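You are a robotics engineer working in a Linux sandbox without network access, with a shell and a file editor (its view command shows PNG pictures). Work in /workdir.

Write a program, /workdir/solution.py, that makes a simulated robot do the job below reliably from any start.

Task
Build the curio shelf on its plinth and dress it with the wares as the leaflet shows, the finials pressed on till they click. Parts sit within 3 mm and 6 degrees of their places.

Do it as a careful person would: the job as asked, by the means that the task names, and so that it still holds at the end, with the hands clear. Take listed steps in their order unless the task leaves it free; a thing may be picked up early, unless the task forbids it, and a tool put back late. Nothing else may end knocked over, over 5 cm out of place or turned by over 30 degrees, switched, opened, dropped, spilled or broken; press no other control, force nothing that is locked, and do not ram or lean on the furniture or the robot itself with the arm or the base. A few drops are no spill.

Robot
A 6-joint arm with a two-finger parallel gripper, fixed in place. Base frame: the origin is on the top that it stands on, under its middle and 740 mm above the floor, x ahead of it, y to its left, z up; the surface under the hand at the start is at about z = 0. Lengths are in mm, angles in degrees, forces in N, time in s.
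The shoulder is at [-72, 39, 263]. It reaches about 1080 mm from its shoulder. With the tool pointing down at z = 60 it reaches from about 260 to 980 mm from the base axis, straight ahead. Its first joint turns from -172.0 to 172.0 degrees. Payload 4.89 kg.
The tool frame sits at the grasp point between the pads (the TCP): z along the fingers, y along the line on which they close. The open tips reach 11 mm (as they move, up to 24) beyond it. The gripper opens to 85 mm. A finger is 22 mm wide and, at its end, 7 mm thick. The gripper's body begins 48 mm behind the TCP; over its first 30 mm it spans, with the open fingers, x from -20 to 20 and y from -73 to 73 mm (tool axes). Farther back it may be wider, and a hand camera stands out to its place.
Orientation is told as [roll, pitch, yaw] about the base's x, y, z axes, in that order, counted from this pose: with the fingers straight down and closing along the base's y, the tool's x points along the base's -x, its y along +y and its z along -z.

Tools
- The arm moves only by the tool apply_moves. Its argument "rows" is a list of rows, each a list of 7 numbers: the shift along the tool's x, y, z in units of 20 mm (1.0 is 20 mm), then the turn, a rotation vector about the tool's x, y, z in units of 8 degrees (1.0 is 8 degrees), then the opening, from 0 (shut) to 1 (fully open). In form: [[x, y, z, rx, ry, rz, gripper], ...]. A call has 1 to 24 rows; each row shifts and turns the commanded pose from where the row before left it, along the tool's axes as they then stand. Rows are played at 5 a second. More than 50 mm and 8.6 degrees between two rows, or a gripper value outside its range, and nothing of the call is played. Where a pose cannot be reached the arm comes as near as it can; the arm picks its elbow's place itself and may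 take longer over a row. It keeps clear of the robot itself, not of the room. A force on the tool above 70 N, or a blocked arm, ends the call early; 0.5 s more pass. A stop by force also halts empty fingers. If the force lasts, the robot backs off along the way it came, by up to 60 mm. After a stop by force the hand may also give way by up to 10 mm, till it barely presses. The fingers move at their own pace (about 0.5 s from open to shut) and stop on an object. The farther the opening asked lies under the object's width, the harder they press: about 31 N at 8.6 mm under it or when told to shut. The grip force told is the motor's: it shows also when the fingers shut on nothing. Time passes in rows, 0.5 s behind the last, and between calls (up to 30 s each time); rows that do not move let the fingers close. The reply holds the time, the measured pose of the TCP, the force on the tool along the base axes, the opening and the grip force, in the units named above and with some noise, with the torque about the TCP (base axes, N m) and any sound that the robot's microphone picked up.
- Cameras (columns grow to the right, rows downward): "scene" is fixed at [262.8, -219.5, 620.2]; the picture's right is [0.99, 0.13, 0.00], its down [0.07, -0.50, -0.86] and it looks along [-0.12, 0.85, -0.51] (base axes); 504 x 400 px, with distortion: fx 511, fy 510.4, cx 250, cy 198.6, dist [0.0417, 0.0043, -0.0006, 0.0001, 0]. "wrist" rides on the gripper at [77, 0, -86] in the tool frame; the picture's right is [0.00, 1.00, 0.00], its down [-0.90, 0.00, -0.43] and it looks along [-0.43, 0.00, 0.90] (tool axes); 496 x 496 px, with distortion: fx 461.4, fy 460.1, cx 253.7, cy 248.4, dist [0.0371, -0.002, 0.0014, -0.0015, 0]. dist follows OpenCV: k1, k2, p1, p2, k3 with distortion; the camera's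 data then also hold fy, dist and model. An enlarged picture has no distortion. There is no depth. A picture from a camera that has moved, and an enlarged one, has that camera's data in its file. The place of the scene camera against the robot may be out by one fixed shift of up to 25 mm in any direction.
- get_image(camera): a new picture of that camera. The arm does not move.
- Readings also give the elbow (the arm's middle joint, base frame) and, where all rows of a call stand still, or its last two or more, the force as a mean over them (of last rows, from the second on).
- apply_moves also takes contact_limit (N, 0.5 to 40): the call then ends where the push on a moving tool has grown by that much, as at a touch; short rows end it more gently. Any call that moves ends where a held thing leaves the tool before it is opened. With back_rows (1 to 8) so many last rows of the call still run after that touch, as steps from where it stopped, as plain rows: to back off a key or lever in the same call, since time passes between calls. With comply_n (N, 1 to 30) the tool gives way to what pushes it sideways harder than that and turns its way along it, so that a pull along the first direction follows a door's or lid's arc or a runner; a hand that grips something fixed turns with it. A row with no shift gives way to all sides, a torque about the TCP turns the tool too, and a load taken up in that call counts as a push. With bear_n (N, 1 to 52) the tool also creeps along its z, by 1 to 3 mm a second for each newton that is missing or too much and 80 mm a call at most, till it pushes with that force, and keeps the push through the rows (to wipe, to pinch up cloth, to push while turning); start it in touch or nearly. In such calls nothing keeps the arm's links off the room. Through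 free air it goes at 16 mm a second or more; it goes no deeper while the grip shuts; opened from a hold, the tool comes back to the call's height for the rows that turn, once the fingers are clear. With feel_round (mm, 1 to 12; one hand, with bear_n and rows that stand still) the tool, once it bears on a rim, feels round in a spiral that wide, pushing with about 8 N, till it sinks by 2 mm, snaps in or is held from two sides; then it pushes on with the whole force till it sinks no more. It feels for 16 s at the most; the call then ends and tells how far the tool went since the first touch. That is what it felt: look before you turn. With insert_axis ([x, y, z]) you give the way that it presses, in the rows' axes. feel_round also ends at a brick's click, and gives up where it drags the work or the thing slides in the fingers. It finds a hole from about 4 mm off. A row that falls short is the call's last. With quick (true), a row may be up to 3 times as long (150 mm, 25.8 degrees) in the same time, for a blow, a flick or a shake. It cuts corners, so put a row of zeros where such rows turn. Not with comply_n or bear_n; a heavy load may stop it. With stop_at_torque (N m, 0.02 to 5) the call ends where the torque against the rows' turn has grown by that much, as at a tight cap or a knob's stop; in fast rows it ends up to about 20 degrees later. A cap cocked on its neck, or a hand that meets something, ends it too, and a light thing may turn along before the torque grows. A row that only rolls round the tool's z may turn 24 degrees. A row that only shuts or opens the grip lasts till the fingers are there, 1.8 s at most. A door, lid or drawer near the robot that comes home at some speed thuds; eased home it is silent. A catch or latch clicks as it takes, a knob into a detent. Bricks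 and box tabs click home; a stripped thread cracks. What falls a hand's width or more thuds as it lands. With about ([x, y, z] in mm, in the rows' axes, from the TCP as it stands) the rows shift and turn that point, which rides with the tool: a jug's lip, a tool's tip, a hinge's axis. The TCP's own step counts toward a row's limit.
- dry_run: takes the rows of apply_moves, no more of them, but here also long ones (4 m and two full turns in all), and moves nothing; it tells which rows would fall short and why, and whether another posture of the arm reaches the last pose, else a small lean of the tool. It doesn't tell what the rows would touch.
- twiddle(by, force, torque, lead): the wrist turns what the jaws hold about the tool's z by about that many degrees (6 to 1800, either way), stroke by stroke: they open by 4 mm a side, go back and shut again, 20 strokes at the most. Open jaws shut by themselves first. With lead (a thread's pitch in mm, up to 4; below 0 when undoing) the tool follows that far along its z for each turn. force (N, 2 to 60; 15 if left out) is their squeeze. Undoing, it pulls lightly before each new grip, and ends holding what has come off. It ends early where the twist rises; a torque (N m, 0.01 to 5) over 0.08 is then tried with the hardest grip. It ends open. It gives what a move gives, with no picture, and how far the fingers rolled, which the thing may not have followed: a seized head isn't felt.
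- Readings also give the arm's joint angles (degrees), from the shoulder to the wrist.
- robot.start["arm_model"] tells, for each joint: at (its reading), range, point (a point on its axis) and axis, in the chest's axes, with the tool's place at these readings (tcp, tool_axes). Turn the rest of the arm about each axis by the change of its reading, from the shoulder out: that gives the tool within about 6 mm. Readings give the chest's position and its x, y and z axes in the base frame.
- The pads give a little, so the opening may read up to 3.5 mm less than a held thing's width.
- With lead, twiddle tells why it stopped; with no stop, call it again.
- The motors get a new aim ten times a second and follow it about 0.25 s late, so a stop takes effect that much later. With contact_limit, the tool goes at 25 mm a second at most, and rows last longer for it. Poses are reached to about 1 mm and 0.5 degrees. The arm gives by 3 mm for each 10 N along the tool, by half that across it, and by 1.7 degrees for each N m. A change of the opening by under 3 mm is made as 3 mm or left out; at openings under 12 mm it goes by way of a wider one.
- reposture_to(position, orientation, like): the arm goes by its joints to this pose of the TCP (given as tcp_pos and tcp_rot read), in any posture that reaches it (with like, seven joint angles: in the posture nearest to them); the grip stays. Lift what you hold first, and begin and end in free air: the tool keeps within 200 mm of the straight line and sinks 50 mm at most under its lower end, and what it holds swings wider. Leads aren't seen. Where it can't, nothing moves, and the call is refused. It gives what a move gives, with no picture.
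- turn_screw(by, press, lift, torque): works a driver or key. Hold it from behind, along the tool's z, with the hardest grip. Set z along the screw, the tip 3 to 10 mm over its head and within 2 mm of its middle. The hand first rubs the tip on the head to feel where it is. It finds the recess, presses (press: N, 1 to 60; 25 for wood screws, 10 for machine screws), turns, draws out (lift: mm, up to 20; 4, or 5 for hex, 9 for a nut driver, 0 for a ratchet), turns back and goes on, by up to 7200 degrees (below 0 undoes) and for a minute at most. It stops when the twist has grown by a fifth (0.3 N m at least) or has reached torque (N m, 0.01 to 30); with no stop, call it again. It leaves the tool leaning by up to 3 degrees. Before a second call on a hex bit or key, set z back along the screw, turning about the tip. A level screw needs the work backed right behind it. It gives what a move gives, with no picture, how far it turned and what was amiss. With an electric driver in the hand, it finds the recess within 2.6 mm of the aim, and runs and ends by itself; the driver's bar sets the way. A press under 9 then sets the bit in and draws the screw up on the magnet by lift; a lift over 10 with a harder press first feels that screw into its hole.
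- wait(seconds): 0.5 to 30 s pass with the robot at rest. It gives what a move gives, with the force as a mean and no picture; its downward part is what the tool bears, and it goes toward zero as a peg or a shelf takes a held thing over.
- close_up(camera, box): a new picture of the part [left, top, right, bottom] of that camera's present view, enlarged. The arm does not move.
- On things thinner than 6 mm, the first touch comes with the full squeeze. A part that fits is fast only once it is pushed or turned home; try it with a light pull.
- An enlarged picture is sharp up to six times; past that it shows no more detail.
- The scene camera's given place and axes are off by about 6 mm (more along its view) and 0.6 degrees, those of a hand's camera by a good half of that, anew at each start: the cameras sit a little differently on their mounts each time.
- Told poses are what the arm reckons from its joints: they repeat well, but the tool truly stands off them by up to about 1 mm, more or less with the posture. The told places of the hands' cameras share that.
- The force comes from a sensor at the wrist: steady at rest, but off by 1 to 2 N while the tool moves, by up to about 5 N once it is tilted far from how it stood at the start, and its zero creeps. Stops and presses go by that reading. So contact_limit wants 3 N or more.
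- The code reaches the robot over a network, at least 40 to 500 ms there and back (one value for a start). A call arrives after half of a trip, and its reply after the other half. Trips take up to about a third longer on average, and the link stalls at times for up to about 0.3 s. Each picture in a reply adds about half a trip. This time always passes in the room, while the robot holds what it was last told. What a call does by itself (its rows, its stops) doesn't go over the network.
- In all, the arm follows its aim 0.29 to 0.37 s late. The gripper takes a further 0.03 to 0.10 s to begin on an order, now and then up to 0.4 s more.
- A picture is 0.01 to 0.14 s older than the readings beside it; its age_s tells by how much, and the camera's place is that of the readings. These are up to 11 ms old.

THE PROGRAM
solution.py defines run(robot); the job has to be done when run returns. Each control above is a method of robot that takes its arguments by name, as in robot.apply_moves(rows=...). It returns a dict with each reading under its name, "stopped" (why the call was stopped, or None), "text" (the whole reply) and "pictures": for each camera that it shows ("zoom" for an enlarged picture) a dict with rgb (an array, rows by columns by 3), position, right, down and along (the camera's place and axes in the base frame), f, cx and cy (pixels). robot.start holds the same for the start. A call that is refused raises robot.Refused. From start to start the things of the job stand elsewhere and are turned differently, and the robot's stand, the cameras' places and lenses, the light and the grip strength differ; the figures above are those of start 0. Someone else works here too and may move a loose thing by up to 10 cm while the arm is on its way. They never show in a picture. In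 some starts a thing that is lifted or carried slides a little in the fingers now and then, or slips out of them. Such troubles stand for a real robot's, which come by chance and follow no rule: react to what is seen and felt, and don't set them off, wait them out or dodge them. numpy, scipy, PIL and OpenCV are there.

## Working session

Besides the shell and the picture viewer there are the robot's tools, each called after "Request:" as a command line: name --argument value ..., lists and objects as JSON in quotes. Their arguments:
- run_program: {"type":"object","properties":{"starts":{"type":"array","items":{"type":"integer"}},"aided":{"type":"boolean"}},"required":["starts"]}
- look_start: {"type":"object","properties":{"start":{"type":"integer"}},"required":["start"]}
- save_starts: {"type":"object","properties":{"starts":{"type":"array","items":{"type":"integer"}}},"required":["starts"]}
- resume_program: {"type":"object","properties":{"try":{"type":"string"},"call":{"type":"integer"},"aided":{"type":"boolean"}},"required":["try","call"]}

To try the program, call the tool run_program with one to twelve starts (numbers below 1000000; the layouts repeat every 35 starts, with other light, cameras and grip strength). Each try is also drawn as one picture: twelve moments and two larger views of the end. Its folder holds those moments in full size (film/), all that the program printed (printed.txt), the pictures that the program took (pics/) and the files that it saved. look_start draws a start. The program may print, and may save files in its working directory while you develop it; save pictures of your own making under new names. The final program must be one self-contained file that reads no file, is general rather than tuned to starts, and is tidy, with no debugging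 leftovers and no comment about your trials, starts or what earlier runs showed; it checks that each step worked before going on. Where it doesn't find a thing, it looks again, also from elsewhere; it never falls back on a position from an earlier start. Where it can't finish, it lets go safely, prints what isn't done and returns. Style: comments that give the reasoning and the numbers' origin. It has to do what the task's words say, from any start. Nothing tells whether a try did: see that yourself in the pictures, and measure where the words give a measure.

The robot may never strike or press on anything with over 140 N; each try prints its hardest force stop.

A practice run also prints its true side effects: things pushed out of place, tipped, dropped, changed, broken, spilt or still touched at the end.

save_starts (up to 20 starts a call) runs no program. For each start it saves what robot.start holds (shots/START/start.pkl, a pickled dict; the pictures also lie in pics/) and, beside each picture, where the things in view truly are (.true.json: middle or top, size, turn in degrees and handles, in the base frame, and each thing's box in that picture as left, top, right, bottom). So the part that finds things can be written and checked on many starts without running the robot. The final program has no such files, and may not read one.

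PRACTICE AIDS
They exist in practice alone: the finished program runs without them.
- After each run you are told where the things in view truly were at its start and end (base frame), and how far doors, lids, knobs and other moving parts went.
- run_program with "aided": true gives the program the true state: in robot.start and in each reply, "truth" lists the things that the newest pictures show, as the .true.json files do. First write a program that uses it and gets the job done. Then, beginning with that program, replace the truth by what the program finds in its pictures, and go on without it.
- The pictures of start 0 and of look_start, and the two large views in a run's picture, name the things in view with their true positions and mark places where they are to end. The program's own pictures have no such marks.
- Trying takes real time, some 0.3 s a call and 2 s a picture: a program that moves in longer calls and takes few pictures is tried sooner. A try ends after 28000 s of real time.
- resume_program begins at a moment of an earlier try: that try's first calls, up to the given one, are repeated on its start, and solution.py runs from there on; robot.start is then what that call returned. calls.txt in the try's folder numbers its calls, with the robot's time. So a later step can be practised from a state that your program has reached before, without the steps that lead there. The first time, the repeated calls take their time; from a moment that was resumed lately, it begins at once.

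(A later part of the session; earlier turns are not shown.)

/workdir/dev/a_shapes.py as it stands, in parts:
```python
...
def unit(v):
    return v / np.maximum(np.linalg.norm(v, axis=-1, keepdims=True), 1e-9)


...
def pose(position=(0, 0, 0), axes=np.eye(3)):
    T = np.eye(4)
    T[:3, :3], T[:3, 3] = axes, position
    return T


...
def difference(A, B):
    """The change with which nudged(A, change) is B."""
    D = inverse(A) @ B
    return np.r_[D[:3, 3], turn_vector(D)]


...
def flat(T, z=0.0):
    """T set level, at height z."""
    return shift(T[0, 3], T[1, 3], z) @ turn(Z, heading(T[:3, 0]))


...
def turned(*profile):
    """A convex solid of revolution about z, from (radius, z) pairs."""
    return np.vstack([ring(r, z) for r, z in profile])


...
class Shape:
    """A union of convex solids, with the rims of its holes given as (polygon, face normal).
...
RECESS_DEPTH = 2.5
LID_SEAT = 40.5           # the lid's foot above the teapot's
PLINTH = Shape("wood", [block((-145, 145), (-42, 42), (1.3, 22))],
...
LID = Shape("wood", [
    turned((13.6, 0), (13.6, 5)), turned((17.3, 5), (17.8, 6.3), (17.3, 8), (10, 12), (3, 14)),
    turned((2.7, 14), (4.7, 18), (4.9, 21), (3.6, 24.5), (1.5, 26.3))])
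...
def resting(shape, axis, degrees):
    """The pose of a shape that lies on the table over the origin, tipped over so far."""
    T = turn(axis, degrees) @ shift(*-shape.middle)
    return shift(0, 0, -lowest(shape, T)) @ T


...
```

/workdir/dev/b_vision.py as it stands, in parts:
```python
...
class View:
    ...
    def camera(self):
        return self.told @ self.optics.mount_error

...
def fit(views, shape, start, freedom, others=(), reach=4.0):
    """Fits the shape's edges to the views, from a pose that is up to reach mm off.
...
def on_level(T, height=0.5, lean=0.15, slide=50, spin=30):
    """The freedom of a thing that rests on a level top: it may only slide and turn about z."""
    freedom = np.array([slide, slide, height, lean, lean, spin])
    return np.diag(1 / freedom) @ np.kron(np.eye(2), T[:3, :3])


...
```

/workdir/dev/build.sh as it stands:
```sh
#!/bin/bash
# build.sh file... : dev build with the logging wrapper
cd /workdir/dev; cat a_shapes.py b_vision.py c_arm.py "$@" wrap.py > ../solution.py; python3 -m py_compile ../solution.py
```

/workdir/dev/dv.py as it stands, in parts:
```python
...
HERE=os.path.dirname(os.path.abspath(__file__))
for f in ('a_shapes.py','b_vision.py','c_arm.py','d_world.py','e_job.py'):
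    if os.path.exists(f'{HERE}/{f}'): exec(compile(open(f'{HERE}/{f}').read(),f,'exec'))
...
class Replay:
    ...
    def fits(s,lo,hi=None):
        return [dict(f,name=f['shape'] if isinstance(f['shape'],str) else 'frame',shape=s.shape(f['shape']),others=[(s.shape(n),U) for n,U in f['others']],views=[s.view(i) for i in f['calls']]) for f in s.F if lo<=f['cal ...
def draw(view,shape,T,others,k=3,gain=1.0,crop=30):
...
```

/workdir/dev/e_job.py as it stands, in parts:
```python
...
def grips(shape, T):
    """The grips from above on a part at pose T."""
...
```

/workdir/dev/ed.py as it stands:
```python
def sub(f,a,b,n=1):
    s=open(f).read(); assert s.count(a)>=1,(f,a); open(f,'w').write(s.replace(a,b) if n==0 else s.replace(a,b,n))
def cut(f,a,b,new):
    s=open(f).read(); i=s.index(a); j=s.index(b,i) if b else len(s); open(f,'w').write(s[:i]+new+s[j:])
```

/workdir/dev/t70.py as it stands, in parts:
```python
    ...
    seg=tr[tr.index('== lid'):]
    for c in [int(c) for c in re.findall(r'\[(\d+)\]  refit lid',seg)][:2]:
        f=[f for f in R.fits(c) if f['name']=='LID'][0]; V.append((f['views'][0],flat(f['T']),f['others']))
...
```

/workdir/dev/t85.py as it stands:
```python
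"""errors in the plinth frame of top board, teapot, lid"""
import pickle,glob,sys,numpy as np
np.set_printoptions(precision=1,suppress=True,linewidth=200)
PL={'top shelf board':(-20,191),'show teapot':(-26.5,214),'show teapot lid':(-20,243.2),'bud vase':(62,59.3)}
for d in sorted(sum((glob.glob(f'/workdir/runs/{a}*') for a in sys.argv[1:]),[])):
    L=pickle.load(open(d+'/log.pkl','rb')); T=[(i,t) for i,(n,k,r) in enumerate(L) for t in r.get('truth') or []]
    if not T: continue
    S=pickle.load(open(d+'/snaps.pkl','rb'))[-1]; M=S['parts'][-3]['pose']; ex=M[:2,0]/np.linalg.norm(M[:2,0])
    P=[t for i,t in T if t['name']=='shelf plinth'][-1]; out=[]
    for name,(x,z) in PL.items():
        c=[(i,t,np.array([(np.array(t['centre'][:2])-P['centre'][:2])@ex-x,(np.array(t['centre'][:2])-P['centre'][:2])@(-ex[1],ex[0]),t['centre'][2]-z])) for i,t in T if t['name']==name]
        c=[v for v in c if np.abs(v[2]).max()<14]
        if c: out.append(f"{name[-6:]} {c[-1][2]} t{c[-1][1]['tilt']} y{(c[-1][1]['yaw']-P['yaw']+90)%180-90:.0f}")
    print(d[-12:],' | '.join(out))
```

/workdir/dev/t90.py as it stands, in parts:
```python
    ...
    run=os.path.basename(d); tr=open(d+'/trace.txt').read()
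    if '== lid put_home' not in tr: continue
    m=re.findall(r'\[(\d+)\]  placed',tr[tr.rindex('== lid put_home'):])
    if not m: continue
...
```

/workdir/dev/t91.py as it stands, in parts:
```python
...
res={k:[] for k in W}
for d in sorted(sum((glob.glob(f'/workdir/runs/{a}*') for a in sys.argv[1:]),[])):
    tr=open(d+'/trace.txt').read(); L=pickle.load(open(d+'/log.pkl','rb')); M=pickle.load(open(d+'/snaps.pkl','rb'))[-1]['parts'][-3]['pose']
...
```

```bash
cd /workdir/dev; python3 ok3.py 059; python3 t85.py 059; grep -a -h SWAY ../runs/059*/trace.txt; grep -a -l CRASH ../runs/059*/trace.txt
```

```text
059_start123 worst 1.7 brass finial@-110 MISSING; brass finial@70 MISSING
059_start132 worst 1.7 brass finial@-110 MISSING; brass finial@70 MISSING
059_start134 worst 2.2 brass finial@-110 MISSING; brass finial@70 MISSING
059_start140 worst 2.3 brass finial@-110 MISSING; brass finial@70 MISSING
059_start141 worst 2.0 brass finial@-110 MISSING; brass finial@70 MISSING
059_start142 worst 2.7 show teapot lid@-20 [ 0.1 -2.7 -0.2] tilt 0 yaw 0 (call 828/829); brass finial@-110 MISSING; brass finial@70 MISSING
059_start143 worst 1.4 brass finial@-110 MISSING; brass finial@70 MISSING
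059_start144 worst 1.7 brass finial@-110 MISSING; brass finial@70 MISSING
059_start145 worst 1.2 brass finial@-110 MISSING; brass finial@70 MISSING
059_start146 worst 2.5 brass finial@-110 MISSING
059_start147 worst 1.8 
059_start148 worst 2.1 brass finial@-110 MISSING
059_start123  board [-1.  -0.7  0. ] t0 y-1 | teapot [-1.5  0.1  0. ] t0 y0 | ot lid [-1.1  1.3 -0.2] t0 y-3 | d vase [-1.  -0.1 -0.3] t0 y-32
059_start132  board [-1.1 -1.3  0. ] t0 y0 | teapot [-0.6 -1.2  0. ] t0 y-1 | ot lid [-1.1 -1.3 -0.2] t0 y55 | d vase [-0.2 -0.4 -0.3] t0 y32
059_start134  board [ 0. -0.  0.] t0 y0 | teapot [-0.5 -1.   0. ] t0 y0 | ot lid [-2.  -1.  -0.2] t0 y-70 | d vase [-0.   0.  -0.3] t0 y-68
059_start140  board [-1.3 -0.5  0. ] t0 y1 | teapot [-1.1 -1.   0. ] t0 y0 | ot lid [-2.  -1.2 -0.2] t0 y-84 | d vase [ 0.3  0.2 -0.3] t0 y23
059_start141  board [-0.1 -0.1  0. ] t0 y1 | teapot [-0.8  1.1  0. ] t0 y1 | ot lid [-1.2  0.8 -0.2] t0 y-89 | d vase [-0.7  0.5 -0.3] t0 y41
059_start142  board [-0.4 -0.8  0. ] t0 y0 | teapot [-0.2 -0.2  0. ] t0 y-1 | ot lid [ 0.1 -2.7 -0.2] t0 y-58 | d vase [ 0.6  0.6 -0.3] t0 y82
059_start143  board [ 0.2 -0.4  0. ] t0 y0 | teapot [ 0.3 -0.3  0. ] t0 y-1 | ot lid [-1.3 -0.6 -0.2] t0 y44 | d vase [ 0.5  0.2 -0.3] t0 y-27
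059_start144  board [-0.  -1.7  0. ] t0 y0 | teapot [ 1.2 -0.7  0. ] t0 y0 | ot lid [ 0.6  0.4 -0.2] t0 y-14 | d vase [ 0.2 -0.6 -0.3] t0 y-52
059_start145  board [-0.5 -0.6  0. ] t0 y-1 | teapot [ 0.3 -0.5  0. ] t0 y-1 | ot lid [-1.2  0.1 -0.2] t0 y58 | d vase [ 0.2  1.  -0.3] t0 y45
059_start146  board [-2.1 -0.9  0. ] t0 y0 | teapot [-1.  -0.8  0. ] t0 y0 | ot lid [-0.8 -1.5 -0.2] t0 y-54 | d vase [-1.3  0.5 -0.3] t0 y57
059_start147  board [-1.  -1.1  0. ] t0 y0 | teapot [-0.5 -1.1  0. ] t0 y0 | ot lid [-1.  -0.1 -0.2] t0 y-35 | d vase [ 1.   0.3 -0.3] t0 y-16
059_start148  board [ 0.2 -1.3  0. ] t0 y-1 | teapot [ 0.3 -0.5  0. ] t0 y-1 | ot lid [-0.5 -2.  -0.2] t0 y57 | d vase [ 0.2 -0.4 -0.3] t0 y44
[700] SWAY 4 [-1.49 -0.27 -0.4 ] 0.85 0.9897058 2729.68 0.95 0.9929706 4185.84
[712] SWAY 4 [-1.4   0.06 -0.87] 0.82 1.0 2390.23 0.85 0.9951896 4177.99
[745] SWAY 4 [-0.6   0.03 -0.65] 0.85 0.99249005 2797.17 0.87 0.9948075 4160.16
[734] SWAY 4 [-1.71 -0.04 -0.38] 0.86 1.0 2352.57 0.90 0.9971973 4169.53
[704] SWAY 4 [-0.18  0.08 -0.22] 0.80 0.9979254 2794.72 0.91 0.9996206 4211.28
[758] SWAY 4 [ 0.05 -0.37 -0.38] 0.83 0.99996626 2794.83 0.91 0.9959214 4144.95
[757] SWAY 4 [-0.16  0.05 -1.1 ] 0.81 0.999979 2415.75 0.90 0.99849594 4177.93
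[632] SWAY 4 [-0.71 -1.19 -0.21] 0.82 1.0 2783.21 0.90 0.9938513 4152.27
[648] SWAY 4 [-0.73  0.35 -0.49] 0.87 0.9919553 2731.47 0.88 0.9968013 4167.28
[744] SWAY 4 [-1.28 -0.15  0.33] 0.74 1.0 2210.56 0.90 0.99550986 4161.66
[689] SWAY 4 [-0.94 -0.21  0.48] 0.75 0.99523807 2777.13 0.88 0.9955607 4196.02
[677] SWAY 4 [-0.58 -0.52 -0.61] 0.78 0.99477285 2242.55 0.89 0.9984661 4154.60
```

```bash
cd /workdir/dev; python3 t87.py 059 | cut -c1-160; python3 t87.py 057 | cut -c1-160 | head -9;  sed -i 's/print(d\[-12:\],. | ..join(out))/print(d[-12:],"yaw",P["yaw"]," | ".join(out))/' t85.py; OMP_NUM_THREADS=1 python3 t86.py 059
```

```text
medium upright-120       left  n12 [ 0.12 -0.32] sd[0.43 0.64] | teapo n12 [ 0.11 -0.24] sd[0.44 0.66] | end n12 [ 0.06 -0.3 ] sd[0.41 0.65]
medium upright0          left  n12 [-0.02 -0.09] sd[0.33 0.22] | teapo n12 [-0.06 -0.11] sd[0.27 0.28] | end n12 [-0.06 -0.11] sd[0.27 0.28]
tallest upright120       left  n12 [-0.24  0.17] sd[0.46 0.54] | teapo n12 [-0.3   0.22] sd[0.47 0.46] | end n12 [-0.3   0.22] sd[0.47 0.46]
long shelf board-48      left  n12 [-0.06 -0.47] sd[0.44 0.33] | teapo n12 [-0.07 -0.39] sd[0.45 0.49] | end n12 [-0.07 -0.39] sd[0.45 0.49]
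tall upright-92          left  n12 [-0.22 -0.63] sd[0.65 0.57] | teapo n12 [-0.28 -0.56] sd[0.75 0.47] | end n12 [-0.05 -0.6 ] sd[0.68 0.46]
short upright24          left  n12 [-0.08 -0.35] sd[0.62 0.6 ] | teapo n12 [-0.25 -0.26] sd[0.58 0.47] | end n12 [-0.25 -0.26] sd[0.58 0.47]
short shelf board73      left  n12 [-0.27 -0.27] sd[0.47 0.43] | teapo n12 [-0.65 -0.27] sd[0.56 0.65] | end n12 [-0.41 -0.14] sd[0.5  0.58]
short upright52          left  n12 [-0.43 -0.38] sd[0.51 0.67] | teapo n12 [-0.72 -0.53] sd[0.71 0.66] | end n12 [-0.5  -0.49] sd[0.59 0.57]
top shelf board-20       left  n12 [-0.41 -0.61] sd[0.76 0.48] | teapo n12 [-0.59 -0.78] sd[0.67 0.48] | end n12 [-0.59 -0.78] sd[0.67 0.48]
show cup-60              left  n12 [0.04 0.05] sd[0.59 0.69] | teapo n12 [0.04 0.05] sd[0.59 0.69] | end n12 [0.04 0.05] sd[0.59 0.69]
show cup-44              left  n12 [-0.2  -0.28] sd[1.01 0.67] | teapo n12 [-0.18 -0.13] sd[0.92 0.8 ] | end n12 [-0.04 -0.25] sd[0.98 0.77]
show cup88               left  n12 [-0.44 -0.14] sd[0.57 0.71] | teapo n12 [-0.61 -0.1 ] sd[0.81 0.83] | end n12 [-0.52 -0.09] sd[0.74 0.81]
bud vase62               left  n12 [-0.01  0.16] sd[0.63 0.46] | teapo n12 [-0.01  0.16] sd[0.63 0.46] | end n12 [-0.01  0.16] sd[0.63 0.46]
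brass finial70           teapo n3 [-1.08 -0.98] sd[0.91 0.21] | end n3 [-1.08 -0.64] sd[0.91 0.68]
brass finial-110         teapo n1 [-0.99 -1.51] sd[0. 0.] | end n1 [-0.99 -1.51] sd[0. 0.]
medium upright-120       left  n10 [0.09 0.09] sd[0.36 0.7 ] | teapo n10 [0.09 0.09] sd[0.36 0.7 ] | end n10 [0.09 0.09] sd[0.36 0.7 ]
medium upright0          left  n10 [ 0.06 -0.17] sd[0.21 0.35] | teapo n10 [ 0.06 -0.17] sd[0.21 0.35] | end n10 [ 0.06 -0.17] sd[0.21 0.35]
tallest upright120       left  n10 [0.02 0.43] sd[0.29 0.56] | teapo n10 [-0.2   0.45] sd[0.33 0.46] | end n10 [-0.04  0.51] sd[0.32 0.5 ]
long shelf board-48      left  n10 [ 0.16 -0.17] sd[0.45 0.51] | teapo n10 [-0.13 -0.05] sd[0.41 0.59] | end n10 [-0.13 -0.05] sd[0.41 0.59]
tall upright-92          left  n10 [ 0.15 -0.21] sd[0.46 0.8 ] | teapo n10 [-0.23  0.03] sd[0.55 0.73] | end n10 [0.17 0.1 ] sd[0.58 0.7 ]
short upright24          left  n10 [ 0.03 -0.09] sd[0.5  0.55] | teapo n10 [-0.24  0.2 ] sd[0.45 0.62] | end n10 [-0.15  0.23] sd[0.41 0.51]
short shelf board73      left  n10 [-0.11  0.22] sd[0.5  0.53] | teapo n10 [-0.4   0.21] sd[0.57 0.54] | end n10 [-0.23  0.14] sd[0.61 0.52]
short upright52          left  n10 [-0.07  0.09] sd[0.64 0.69] | teapo n10 [-0.6   0.16] sd[0.71 0.91] | end n10 [-0.38  0.1 ] sd[0.57 0.83]
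top shelf board-20       left  n10 [ 0.22 -0.03] sd[0.64 0.84] | teapo n10 [-0.82  0.3 ] sd[0.75 0.84] | end n10 [-0.53  0.45] sd[0.58 0.91]
059_start123 [-1.  -0.7 -0.3 -0.5  0.1 -0.  -1.5  0.1 -0.5 -0.3 -0.1  0.4 -1.1  1.3 -0.5  0.6 -0.1  0.6] 0.83
059_start132 [-1.1 -1.3 -2.   0.8  0.3 -0.  -0.6 -1.2 -3.   0.5  0.2 -0.4 -1.1 -1.3 -1.8 -0.1  0.8 -0.2] 0.80
059_start134 [ 0.  -0.  -0.6 -0.3  0.  -0.  -0.5 -1.  -0.7 -0.7 -0.2 -0.7 -2.  -1.  -2.2 -0.5  0.  -0.3] 0.80
059_start140 [-1.3 -0.5 -1.6 -0.3 -0.1 -0.  -1.1 -1.  -1.3 -0.6  0.2  0.3 -2.  -1.2 -2.2 -1.1  0.5  0.1] 0.92
059_start141 [-0.1 -0.1 -0.1  0.3  0.   0.  -0.8  1.1 -0.5  0.9 -0.6  0.3 -1.2  0.8 -1.   0.3 -0.6  1. ] 0.89
059_start142 [-0.4 -0.8 -0.2 -0.4  0.   0.  -0.2 -0.2 -0.4  0.3 -0.3  0.2  0.1 -2.7 -0.7 -1.8 -0.2 -0.1] 0.94
059_start143 [ 0.2 -0.4 -0.3  0.4 -0.  -0.   0.3 -0.3 -0.   1.6  0.2 -0.  -1.3 -0.6 -2.  -0.2 -0.3  0.1] 0.87
059_start144 [-0.  -1.7 -0.9 -0.9  0.  -0.   1.2 -0.7  1.2 -0.2  0.9  0.6  0.6  0.4  0.6  2.1  0.9  1. ] 0.84
059_start145 [-0.5 -0.6 -0.5  0.7  0.7  0.   0.3 -0.5 -0.3  1.   1.7 -0.1 -1.2  0.1 -2.2  1.6  1.3  0.3] 0.85
059_start146 [-2.1 -0.9 -1.  -0.2  0.   0.  -1.  -0.8 -0.3  0.8  0.6  0.  -0.8 -1.5  0.3 -2.4  0.9  0.2] 0.83
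059_start147 [-1.  -1.1 -0.4  0.  -0.1 -0.  -0.5 -1.1 -1.2  1.4  0.2 -0.4 -1.  -0.1 -1.5  2.4  0.8  0.6] 0.83
059_start148 [ 0.2 -1.3 -0.1 -1.1  0.   0.   0.3 -0.5  0.3 -0.4 -0.   0.1 -0.5 -2.  -0.1  0.6  0.2 -0.3] 0.85
top shelf board true rms [0.9  0.92] mean [-0.59 -0.78] | est err rms [0.61 0.89] mean [-0.08  0.66] | belief err rms [0.98 0.91]
show teapot true rms [0.81 0.8 ] mean [-0.34 -0.51] | est err rms [0.82 1.25] mean [-0.21  0.86] | belief err rms [0.89 0.74]
show teapot lid true rms [1.19 1.31] mean [-0.95 -0.64] | est err rms [0.62 1.33] mean [-0.15  0.74] | belief err rms [1.56 1.21]
```

```bash
cd /workdir; diff runs/055_start120/solution.py runs/057_start130/solution.py | cut -c1-140 | head -150; cd dev; python3 t91.py 059 | head -7;  python3 t91.py 057 | head -7; python3 t91.py 055 | head -7; python3 t91.py 054 | head -7
```

```text
6a7
> import copy
284c285,286
<     turned((8.7, 66), (8.9, 76.4)), turned((8.9, 76.4), (11.8, 80), (11.5, 81))])
---
>     turned((8.7, 66), (8.9, 76.4)), turned((8.9, 76.4), (12, 80.2), (10.7, 81.5))],
>     [(ring(8.9, 68.4), Z), (ring(10.7, 81.5), Z)])
292,293c294,295
<     turned((13.6, 0), (13.6, 6)), turned((16.7, 6), (17.2, 7.5), (16.7, 9.2), (10, 12), (3, 14)),
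<     turned((2.7, 14), (4.4, 18), (4.9, 21), (4.2, 25), (1.5, 27))])
---
>     turned((13.6, 0), (13.6, 5)), turned((17.3, 5), (17.8, 6.3), (17.3, 8), (10, 12), (3, 14)),
>     turned((2.7, 14), (4.7, 18), (4.9, 21), (3.6, 24.5), (1.5, 26.3))])
461a464,469
>     def without(self, outlines):
>         """The same view, but for a band of 5 pixels to either side of these outlines."""
>         view, lines = copy.copy(self), [np.int32(self.project(o)[0].round()) for o in outlines]
>         view.usable = cv2.polylines(self.usable.copy(), lines, True, 0, 10)
>         return view
> 
747c755,756
<             best = far if far.support > best.support + 0.1 else best
---
>             # On a small part a few millimetres of edge may show or fade by chance.
>             best = far if far.support > best.support + max(0.1, 7 / max(best.seen, 20)) else best
1261a1271,1278
>     def least_merit(self):
>         """How well the part has to fit a close picture to count as being where it is expected.
> 
>         A board that has been moved along its length, or a toppled finial, still fits by half.
>         One that has been searched for may lie where it shows badly.
>         """
>         return GOOD_MERIT if self.refound else 0.55 if self.shape in WARES else 0.7
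> 
1306a1324,1328
> def faces(T, point):
>     """Whether a point lies before a leaflet at pose T, so that it can be read from there."""
>     return angle_between(carry(inverse(T), point) * (1, 1, 0), -Y) < 45
> 
> 
1526c1548
<     def search(self, views, shape, rest, count=4):
---
>     def search(self, views, shape, rest, others, count):
1530d1551
<         others = self.things()
1552c1573
<         fits = self.search(views, part.shape, usual_rest(part.shape))
---
>         fits = self.search(views, part.shape, usual_rest(part.shape), self.things(), 4)
1611a1633
>                 close += views if len(close) < 2 else []    # at the end of its reach
1687c1709
<                 for found in self.search(views, shape, resting(shape, Y, tilt), 8)
---
>                 for found in self.search(views, shape, resting(shape, Y, tilt), self.things(), 8)
1693,1698c1715,1723
<     def find_kit(self, views):
<         """Finds what hasn't been found yet, the large things first: they then mask the pictures."""
<         fixtures = (self.plinth, PLINTH), (self.leaflet, LEAFLET), (self.rack, FULL_RACK)
<         for thing, shape in fixtures:
<             if thing.pose is None:
<                 fits = self.search(views, shape, np.eye(4), 6)
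---
>     def find_fixtures(self, views):
>         """Finds plinth, leaflet and full rack, and returns the merit of the poorest of the fits."""
>         known, least = [], 1
>         for thing in (self.plinth, self.leaflet, self.rack):
>             shape = FULL_RACK if thing is self.rack else thing.shape
>             if thing is not self.plinth or not self.arm.optics.calibrated:
>                 fits = self.search(views, shape, np.eye(4), known, 6)
>                 if shape is LEAFLET:    # its outline is much the same from behind
>                     fits = [f for f in fits if faces(f.pose, self.plinth.pose[:3, 3])]
1700,1715c1725,1728
<                 if not fits or merit(fits[0]) < 0.42:
<                     return False
<                 thing.pose = fits[0].pose
<         if not self.arm.optics.calibrated:
<             self.fill_rack()
<             self.study_plinth()
<             for thing, shape in fixtures[1:]:
<                 T = flat(thing.pose)
<                 thing.pose = fit(views, shape, T, on_level(T, 0.1, 0.03), (), 8).pose
<             self.fill_rack()
<         for part in sorted(self.parts, key=lambda p: -p.shape.radius):
<             if part.pose is None:
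<                 self.find(part, views)
<         return all(p.pose is not None for p in self.parts)
< 
<     def fill_rack(self):
---
>                 if not fits:
>                     return 0
>                 thing.pose, least = flat(fits[0].pose), min(least, merit(fits[0]))
>             known.append((shape, thing.pose))
1720a1734,1741
>         return least
> 
>     def find_parts(self, views):
>         """Finds what hasn't been found yet, the large things first: they then mask the pictures."""
>         for part in sorted(self.parts, key=lambda p: -p.shape.radius):
>             if part.pose is None:
>                 self.find(part, views)
>         return all(p.pose is not None for p in self.parts)
1734c1755,1761
<         if not self.find_kit(views):
---
>         # True fits score from 0.45 up while the camera's mount is unknown, and 0.7 thereafter.
>         if self.find_fixtures(views) < 0.42:
>             views += self.second_sweep()
>             if self.find_fixtures(views) < 0.25:
>                 raise DeadEnd("the plinth, the rack or the leaflet is not to be seen")
>         self.study_plinth()
>         if self.find_fixtures(views) < 0.6 or not self.find_parts(views):
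1736,1738c1763,1764
<             self.find_kit(views)
<         if not arm.optics.calibrated:
<             raise DeadEnd("the plinth, the rack or the leaflet is not to be seen")
---
>             self.find_fixtures(views)
>             self.find_parts(views)
1812c1838
<                         ((21, 10, 6), (7.5, 34, 8)) if shape is LID else ((12, 15, 8), (17, 15, 8)))
---
>                         ((21, 10, 6), (6.5, 35, 8)) if shape is LID else ((12, 15, 8), (17, 15, 8)))
2141c2167
<     def refit(self, part, view, least=GOOD_MERIT):
---
>     def refit(self, part, view, shaded=False):
2149c2175,2176
<         return merit(found) > least or found.seen < 40
---
>         # In the hand's shade a poor fit means little.
>         return merit(found) > (0.1 if shaded else part.least_merit()) or found.seen < 40
2151c2178
<     def confirm(self, part, least):
---
>     def confirm(self, part, shaded=False):
2153c2180
<         if not self.refit(part, self.arm.look(part.shape, part.pose), least):
---
>         if not self.refit(part, self.arm.look(part.shape, part.pose), shaded):
2162a2190,2192
>         if part.shape in WARES:     # the round rim of its seat looks much like a ware's outline
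>             rims = (carry(U, rim) for shape, U in self.things(part) for rim, _ in shape.rims)
>             view = view.without(r for r in rims if np.linalg.norm(r.mean(0) - T[:3, 3]) < 50)
2169c2199
<         if found.support < 0.35:
---
>         if found.support < (0.6 if part.shape in BOARDS else 0.35):
red cup 12 mean [0.14 0.22 0.37 0.79 2.86 0.32 0.29] sd [0.51 0.4  0.56 0.18 1.01 0.53 0.61] corr -0.15 slope [-0.12  0.24]
vase 12 mean [0.76 0.15 0.09 0.92 3.37 0.09 0.11] sd [0.32 0.6  0.44 0.17 0.82 0.62 0.49] corr -0.17 slope [-0.31  0.39]
white cup 12 mean [ 0.73  0.34 -0.03  0.71  2.82  0.32  0.01] sd [0.57 0.63 0.52 0.25 0.24 0.68 0.53] corr 0.60 slope [ 0.65 -0.14]
blue cup 12 mean [ 0.92  0.31 -0.12  0.74  3.06  0.27 -0.13] sd [0.5  0.47 0.5  0.1  0.81 0.44 0.65] corr -0.00 slope [-0.    0.32]
teapot 12 mean [ 0.97 -0.12  0.2   0.96  2.97 -0.15  0.15] sd [0.51 0.64 0.33 0.22 0.62 0.59 0.5 ] corr 0.29 slope [ 0.36 -0.47]
lid 12 mean [ 0.16 -1.03  0.05  0.88  2.54 -0.97  0.06] sd [0.5  0.5  0.61 0.36 0.87 0.61 0.62] corr -0.22 slope [-0.22 -0.99]
[[ 0.67 -0.88  0.88  1.45  2.45 -1.22  0.67]
red cup 12 mean [-0.06  0.3  -0.02  0.83  2.67  0.3  -0.01] sd [0.47 0.47 0.64 0.1  0.77 0.56 0.76] corr 0.72 slope [0.72 0.34]
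vase 12 mean [0.82 0.09 0.27 0.79 3.07 0.15 0.36] sd [0.4  0.45 0.48 0.33 0.64 0.53 0.54] corr 0.15 slope [ 0.17 -0.05]
white cup 11 mean [ 0.39  0.32 -0.23  0.68  2.57  0.43 -0.19] sd [1.01 0.63 0.63 0.26 1.29 0.66 0.66] corr 0.19 slope [0.12 0.27]
blue cup 11 mean [ 0.42 -0.19  0.02  0.76  2.95 -0.06  0.19] sd [0.49 0.64 0.45 0.08 0.83 0.65 0.52] corr 0.63 slope [ 0.82 -0.53]
teapot 10 mean [ 1.   -0.23 -0.08  0.95  2.95 -0.24 -0.09] sd [0.44 0.43 0.48 0.17 0.57 0.53 0.54] corr -0.25 slope [-0.24  0.02]
lid 9 mean [-0.19 -0.93 -0.8   0.68  2.33 -0.86 -0.67] sd [0.56 0.84 0.47 0.02 1.37 0.74 0.65] corr -0.48 slope [-0.71 -1.07]
[[-1.21 -0.28 -0.4   0.65 -0.21 -0.13 -0.22]
red cup 12 mean [ 0.25  0.21 -0.21  0.73  2.92  0.39 -0.39] sd [0.57 0.65 0.54 0.15 0.9  0.71 0.66] corr -0.26 slope [-0.3   0.28]
vase 12 mean [-0.04  0.07 -0.38  1.05  2.21  0.17 -0.46] sd [1.16 1.02 0.87 0.42 1.45 0.95 0.88] corr 0.23 slope [0.2  0.08]
white cup 12 mean [ 0.6   0.14 -0.12  0.68  2.67 -0.05  0.02] sd [0.83 0.96 0.38 0.21 1.14 0.93 0.49] corr 0.60 slope [ 0.69 -0.27]
blue cup 12 mean [0.84 0.11 0.02 0.79 3.22 0.18 0.05] sd [0.24 0.42 0.66 0.02 0.79 0.39 0.55] corr 0.34 slope [ 0.61 -0.4 ]
teapot 11 mean [ 1.12 -0.39  0.17  0.95  3.14 -0.21  0.21] sd [0.57 0.48 0.6  0.16 0.62 0.53 0.71] corr -0.49 slope [-0.41  0.06]
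lid 11 mean [0.21 0.43 0.06 0.74 2.57 0.51 0.12] sd [0.49 0.68 0.49 0.12 0.85 0.76 0.56] corr 0.79 slope [1.09 0.2 ]
[[ 0.58  0.66 -0.27  0.69  2.19  0.79  0.08]
red cup 12 mean [-0.1   0.26  0.08  0.78  2.39  0.47 -0.07] sd [0.78 0.49 0.44 0.08 1.63 0.59 0.55] corr 0.29 slope [0.19 0.28]
vase 12 mean [0.71 1.3  0.34 0.96 3.07 1.34 0.19] sd [0.44 0.85 0.45 0.18 0.78 1.   0.79] corr 0.43 slope [0.82 0.71]
white cup 12 mean [ 0.51 -0.08  0.17  0.83  2.54 -0.26 -0.03] sd [0.96 0.76 0.42 0.35 1.23 0.93 0.65] corr 0.71 slope [ 0.56 -0.37]
blue cup 10 mean [ 1.13  0.31 -0.11  0.76  2.81  0.17 -0.01] sd [0.45 0.48 0.32 0.07 0.42 0.51 0.38] corr 0.51 slope [ 0.55 -0.32]
teapot 10 mean [ 1.11 -0.18 -0.15  0.95  2.86 -0.35 -0.24] sd [0.54 0.84 0.57 0.24 0.57 0.67 0.53] corr 0.62 slope [ 0.95 -1.23]
lid 10 mean [ 0.32  0.25 -0.03  0.68  2.08  0.6   0.32] sd [1.   0.6  0.48 0.13 0.85 0.76 0.96] corr 0.70 slope [0.42 0.11]
[[ 0.23  0.39  0.18  0.66  2.58  0.83  0.57]
```

```bash
cd /workdir/dev; cat > t92.py <<'E'
from dv import *
import glob,re
ims=[]
for run in sys.argv[1:]:
    R=Replay(run); F=[f for f in R.F if f['shape']=='LID' and len(f['calls'])==1]
    calls=sorted({f['call'] for f in F})[-7:]
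    calls=[c for c in calls if R.L[c][0]=='close_up'][-3:]+[c for c in calls if R.L[c][0]!='close_up'][-2:-1]
    for c in calls:
        f=[f for f in R.fits(c) if f['name']=='LID'][-1]
        k=2 if R.L[c][0]=='close_up' else 6
        im=draw(f['views'][0],LID,f['T'],f['others'],k,1.4,6); ims.append(cv2.resize(im,(420,420)))
cv2.imwrite('../v/a.png',np.vstack([np.hstack(ims[i:i+4]) for i in range(0,len(ims),4)]))
E
OMP_NUM_THREADS=1 python3 t92.py 059_start143 059_start145 059_start140
```

```text
(no output)
```

View /workdir/v/a.png

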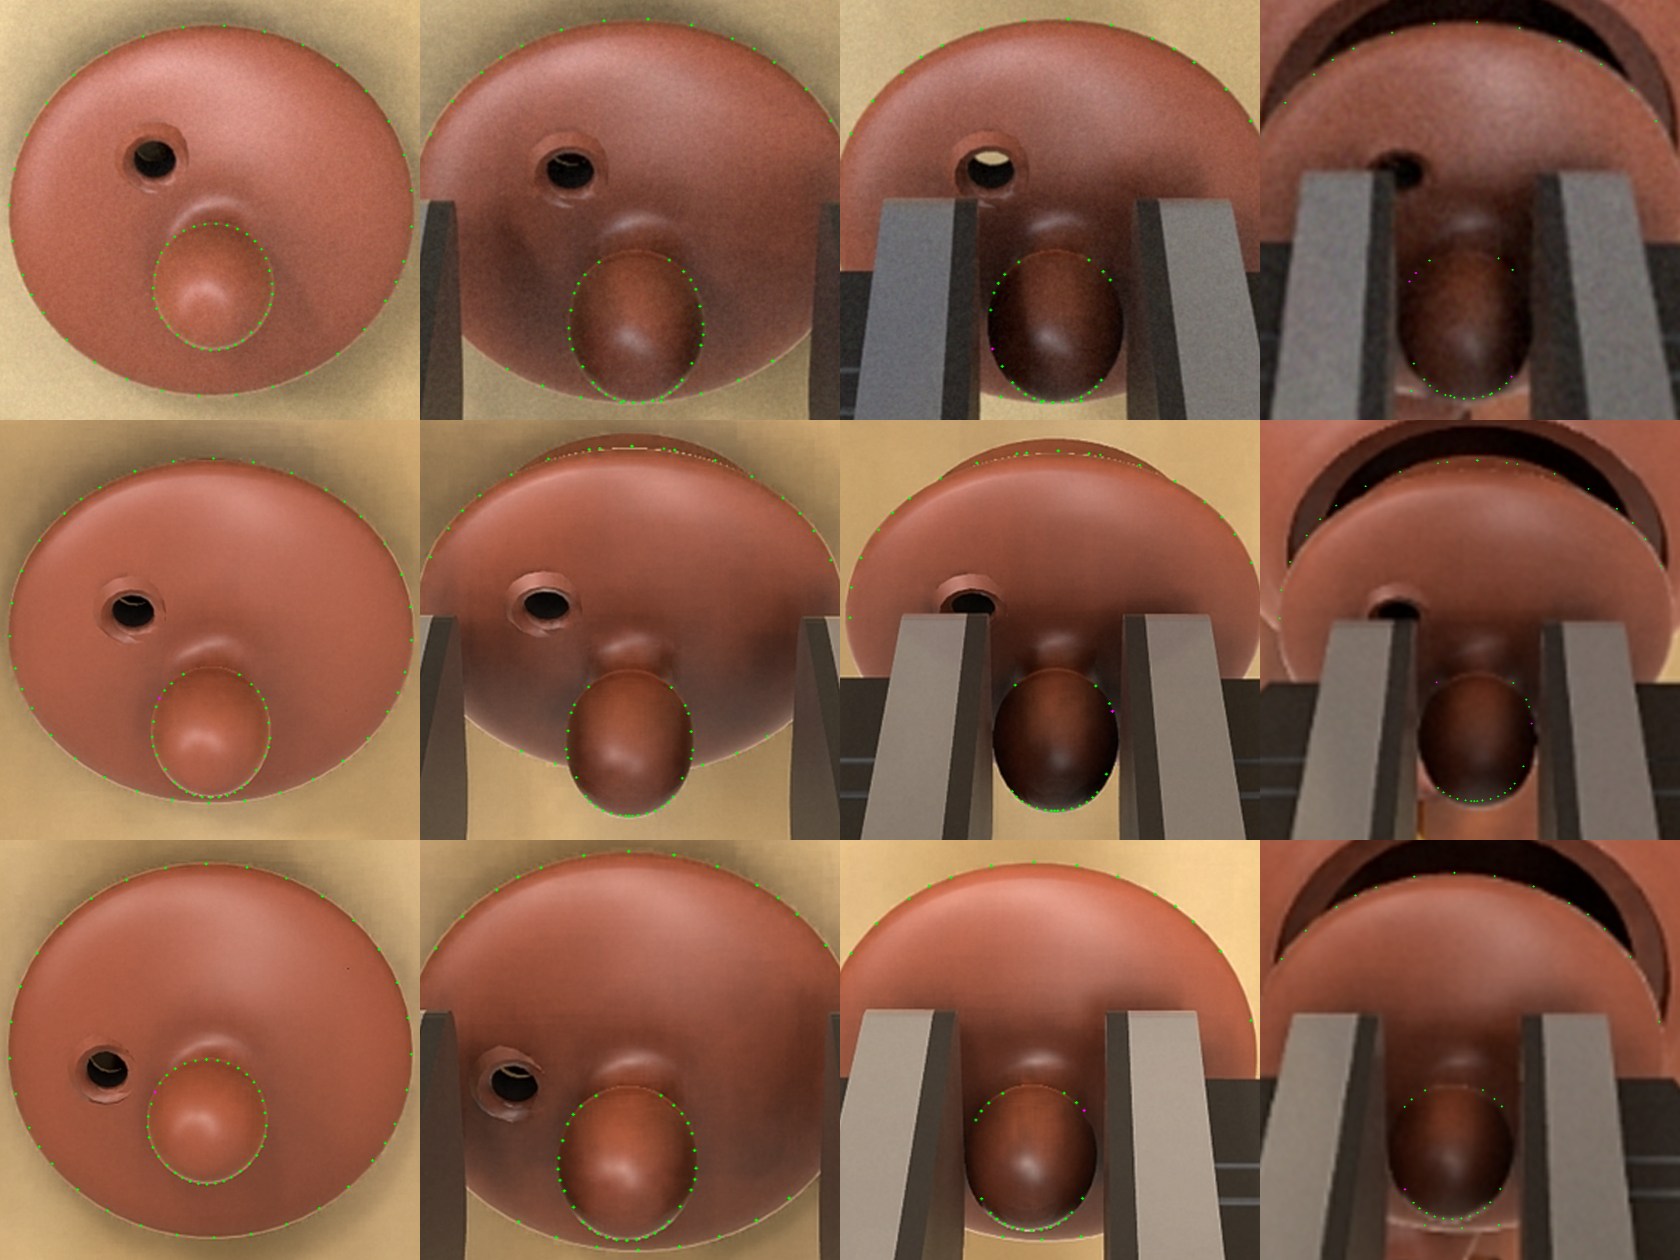

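```bash
cd /workdir/dev; cat > t93.py <<'E'
"""lid models: bias on the table along the line of sight, support; and the placed check"""
from dv import *
import glob,re
def lid(dz,r):
    return Shape("wood",[turned((13.6,0),(13.6,5+dz)),turned((r-.5,5+dz),(r,6.3+dz),(r-.5,8+dz),(10,12+dz),(3,14+dz)),turned((2.7,14+dz),(4.7,18+dz),(4.9,21+dz),(3.6,24.5+dz),(1.5,26.3+dz))])
MODELS={'now':LID,'+1':lid(1,17.6),'+1.3':lid(1.3,17.5)}
res={k:[] for k in MODELS}
for d in sorted(sum((glob.glob(f'/workdir/runs/{a}*') for a in sys.argv[1:]),[])):
    run=os.path.basename(d); tr=open(d+'/trace.txt').read()
    if '== lid put_home' not in tr or 'DROP lid' in tr: continue
    seg=tr[tr.rindex('== lid put_home'):]; cs=[int(c) for c in re.findall(r'\[(\d+)\]  refit lid',seg)][:2]; pc=re.findall(r'\[(\d+)\]  placed',seg)
    if len(cs)<2 or not pc: continue
    R=Replay(run); t=[t for t in R.L[cs[0]][2]['truth'] if t['name']=='show teapot lid']
    if not t or t[0]['tilt']>3: continue
    for k,S in MODELS.items():
        row=[]
        for c in cs:
            f=[f for f in R.fits(c) if f['name']=='LID'][-1]; v=f['views'][0]; T=flat(f['T'],0)
            g=fit([v],S,T,on_level(T,0.05,0.1,3,3),f['others'],2.5); los=g.pose[:2,3]-v.camera[:2,3]
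            row+=[(g.pose[:2,3]-t[0]['centre'][:2])@unit(los),g.support]
        c=int(pc[0]); f=[f for f in R.fits(c) if f['name']=='LID'][0]; v=f['views'][0]
        g=fit([v],S,f['start'],f['whiten'],f['others'],2.5); los=g.pose[:2,3]-v.camera[:2,3]
        tt=[t for t in R.L[c][2]['truth'] if t['name']=='show teapot lid'][0]
        row+=[(g.pose[:2,3]-tt['centre'][:2])@unit(los),difference(f['start'],g.pose)[2],g.support]
        res[k].append(row)
for k,r in res.items(): print(k,len(r),np.mean(r,0),np.std(r,0),np.min(r,0)[-1])
E
OMP_NUM_THREADS=1 python3 t93.py 055 057 059
```

```text
now 33 [1.03 0.99 1.31 0.98 0.81 0.06 0.86] [1.02 0.02 0.95 0.05 0.95 0.17 0.07] 0.6846455395693269
+1 33 [ 0.44  0.99  0.51  1.    0.44 -0.01  0.85] [1.12 0.02 1.03 0.01 1.02 0.17 0.08] 0.6675526019123142
+1.3 33 [ 0.32  0.99  0.29  0.99  0.35 -0.01  0.85] [1.13 0.02 1.04 0.01 1.04 0.18 0.08] 0.6731927570959385
```

```bash
cd /workdir/dev; python3 - <<'E'
from ed import *
sub('a_shapes.py','''    turned((13.6, 0), (13.6, 5)), turned((17.3, 5), (17.8, 6.3), (17.3, 8), (10, 12), (3, 14)),
    turned((2.7, 14), (4.7, 18), (4.9, 21), (3.6, 24.5), (1.5, 26.3))])''','''    turned((13.6, 0), (13.6, 6.2)), turned((17, 6.2), (17.5, 7.5), (17, 9.2), (10, 13.2), (3, 15)),
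    turned((2.7, 15), (4.7, 19.2), (4.9, 22.2), (3.6, 25.7), (1.5, 27.4))])''')
sub('a_shapes.py','LID_SEAT = 40.5           #','LID_SEAT = 40.5         #')
sub('e_job.py','((21, 10, 6), (6.5, 35, 8))','((21.3, 10, 6), (7.5, 35, 8))')
E
python3 - <<'E'
from dv import *
print([ (round(g.cost,1),g.gap) for g in grips(LID,np.eye(4))][:12], len(list(grips(LID,np.eye(4)))))
print(len(list(grips(LID,resting(LID,Y,128)))), LID.middle)
E
./build.sh d_world.py e_job.py; cp -r ../dev ../dev_bak_059; grep -a -B3 -A3 "no clear way" ../runs/059_start132/trace.txt | cut -c1-200; grep -a -B22 -A3 "sit well" ../runs/059_start134/trace.txt | cut -c1-200
```

```text
[(0, 26), (15, 18), (0, 26), (15, 18), (0, 26), (15, 18), (0, 26), (15, 18), (0, 26), (15, 18), (0, 26), (0, 26)] 288
132 [ 0.   0.  13.7]
[309] dry run fails
[310] dry run fails
[311] dry run fails
[311] TROUBLE there is no clear way for the arm 
[315]  refit white cup [-0.02 -0.17  0.02 -0.    0.01 -0.  ] 0.55 0.9920974 322.53
[318]  refit blue cup [ 0.15 -0.23  0.06 -0.01 -0.    0.  ] 0.89 0.951923 336.06
[330] near white cup [  88.38 -236.18   14.14] 4
[476]  refit blue cup [-0.59  0.02 -0.09 -0.   -0.02 -0.01] 0.95 0.96300197 318.53
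[476]   check plinth 0.81 0.72 0.9913025 584.82
[476] == blue cup put_home [ 147.68 -360.09    0.03] [ 282.99 -633.05  139.37] [ 0. 90. -7.] [  -0.   90. -162.]
[479]  refit blue cup [ 0.53  0.04  0.19  0.05 -0.01 -0.08] 0.95 0.9557649 308.62
[482]  refit blue cup [-0.17  0.15 -0.07  0.09 -0.02 -0.14] 0.96 0.9101106 307.18
[482]  at grip [-0.45 -0.07  0.11  0.25  0.06  0.31]
[483]  gap 47.40 48 [ 0.5  -0.48  0.99]
[485]  held [-0.22  0.33 -0.33  0.12  0.01 -0.  ] 0.97 0.91487026 229.52
[489]  held [-0.01 -0.01  0.45 -0.21  0.1  -0.01] 0.95 0.81661105 183.15
[489]  shelf [ 0.72 -0.45  0.49 -0.03 -0.01  0.08] 0.95 0.99480236 858.35
[489]  bearer [-0.05  0.27 -0.33 -0.01  0.02  0.01] 0.96 0.99497473 360.75
[489]  miss [-0.35 -1.19 18.74 -0.32  0.31  0.  ]
[491]  held [-0.18  0.03 -0.13 -0.59  0.11  0.01] 0.96 0.73124933 170.00
[491]  shelf [ 0.   -0.07 -0.41 -0.01  0.    0.23] 0.95 0.9828829 693.09
[491]  bearer [-0.05 -0.08 -0.05 -0.    0.   -0.11] 1.00 0.9922753 309.09
[491]  miss [-0.33 -0.73  0.58 -0.69 -0.01  0.  ]
[498]   feel 0.39 [ 0.48  0.26 -0.38] [ 0.12  0.12 -1.03]
[499]   feel 0.29 [ 0.66  0.13 -0.28] [-0.1   0.24 -4.28]
[499]  down 0.29 [ 0.66  0.13 -0.28  0.17 -0.23  0.03] [-0.21  0.2   4.28] 7
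[502]  shelf [ 0.01  0.77  0.33 -0.03  0.   -0.37] 0.91 0.9766078 1223.46
[502]  bearer [ 0.09 -0.07 -0.07 -0.    0.01  0.15] 0.93 0.9439639 357.14
[502]  placed [-0.89 -0.07 -4.84 -1.27 -0.37  0.  ] 0.93 0.7762236 312.37
[502] TROUBLE the blue cup doesn't seem to sit well 
[515] near blue cup [ 283.6  -632.78  148.47] 4
[515]   check plinth 0.63 0.79 0.9956013 2878.89
[515]   anyhow [ 282.93 -633.08  151.75] [-0.01  0.    1.  ] 0.86 0.9131736 1187.31 True
```

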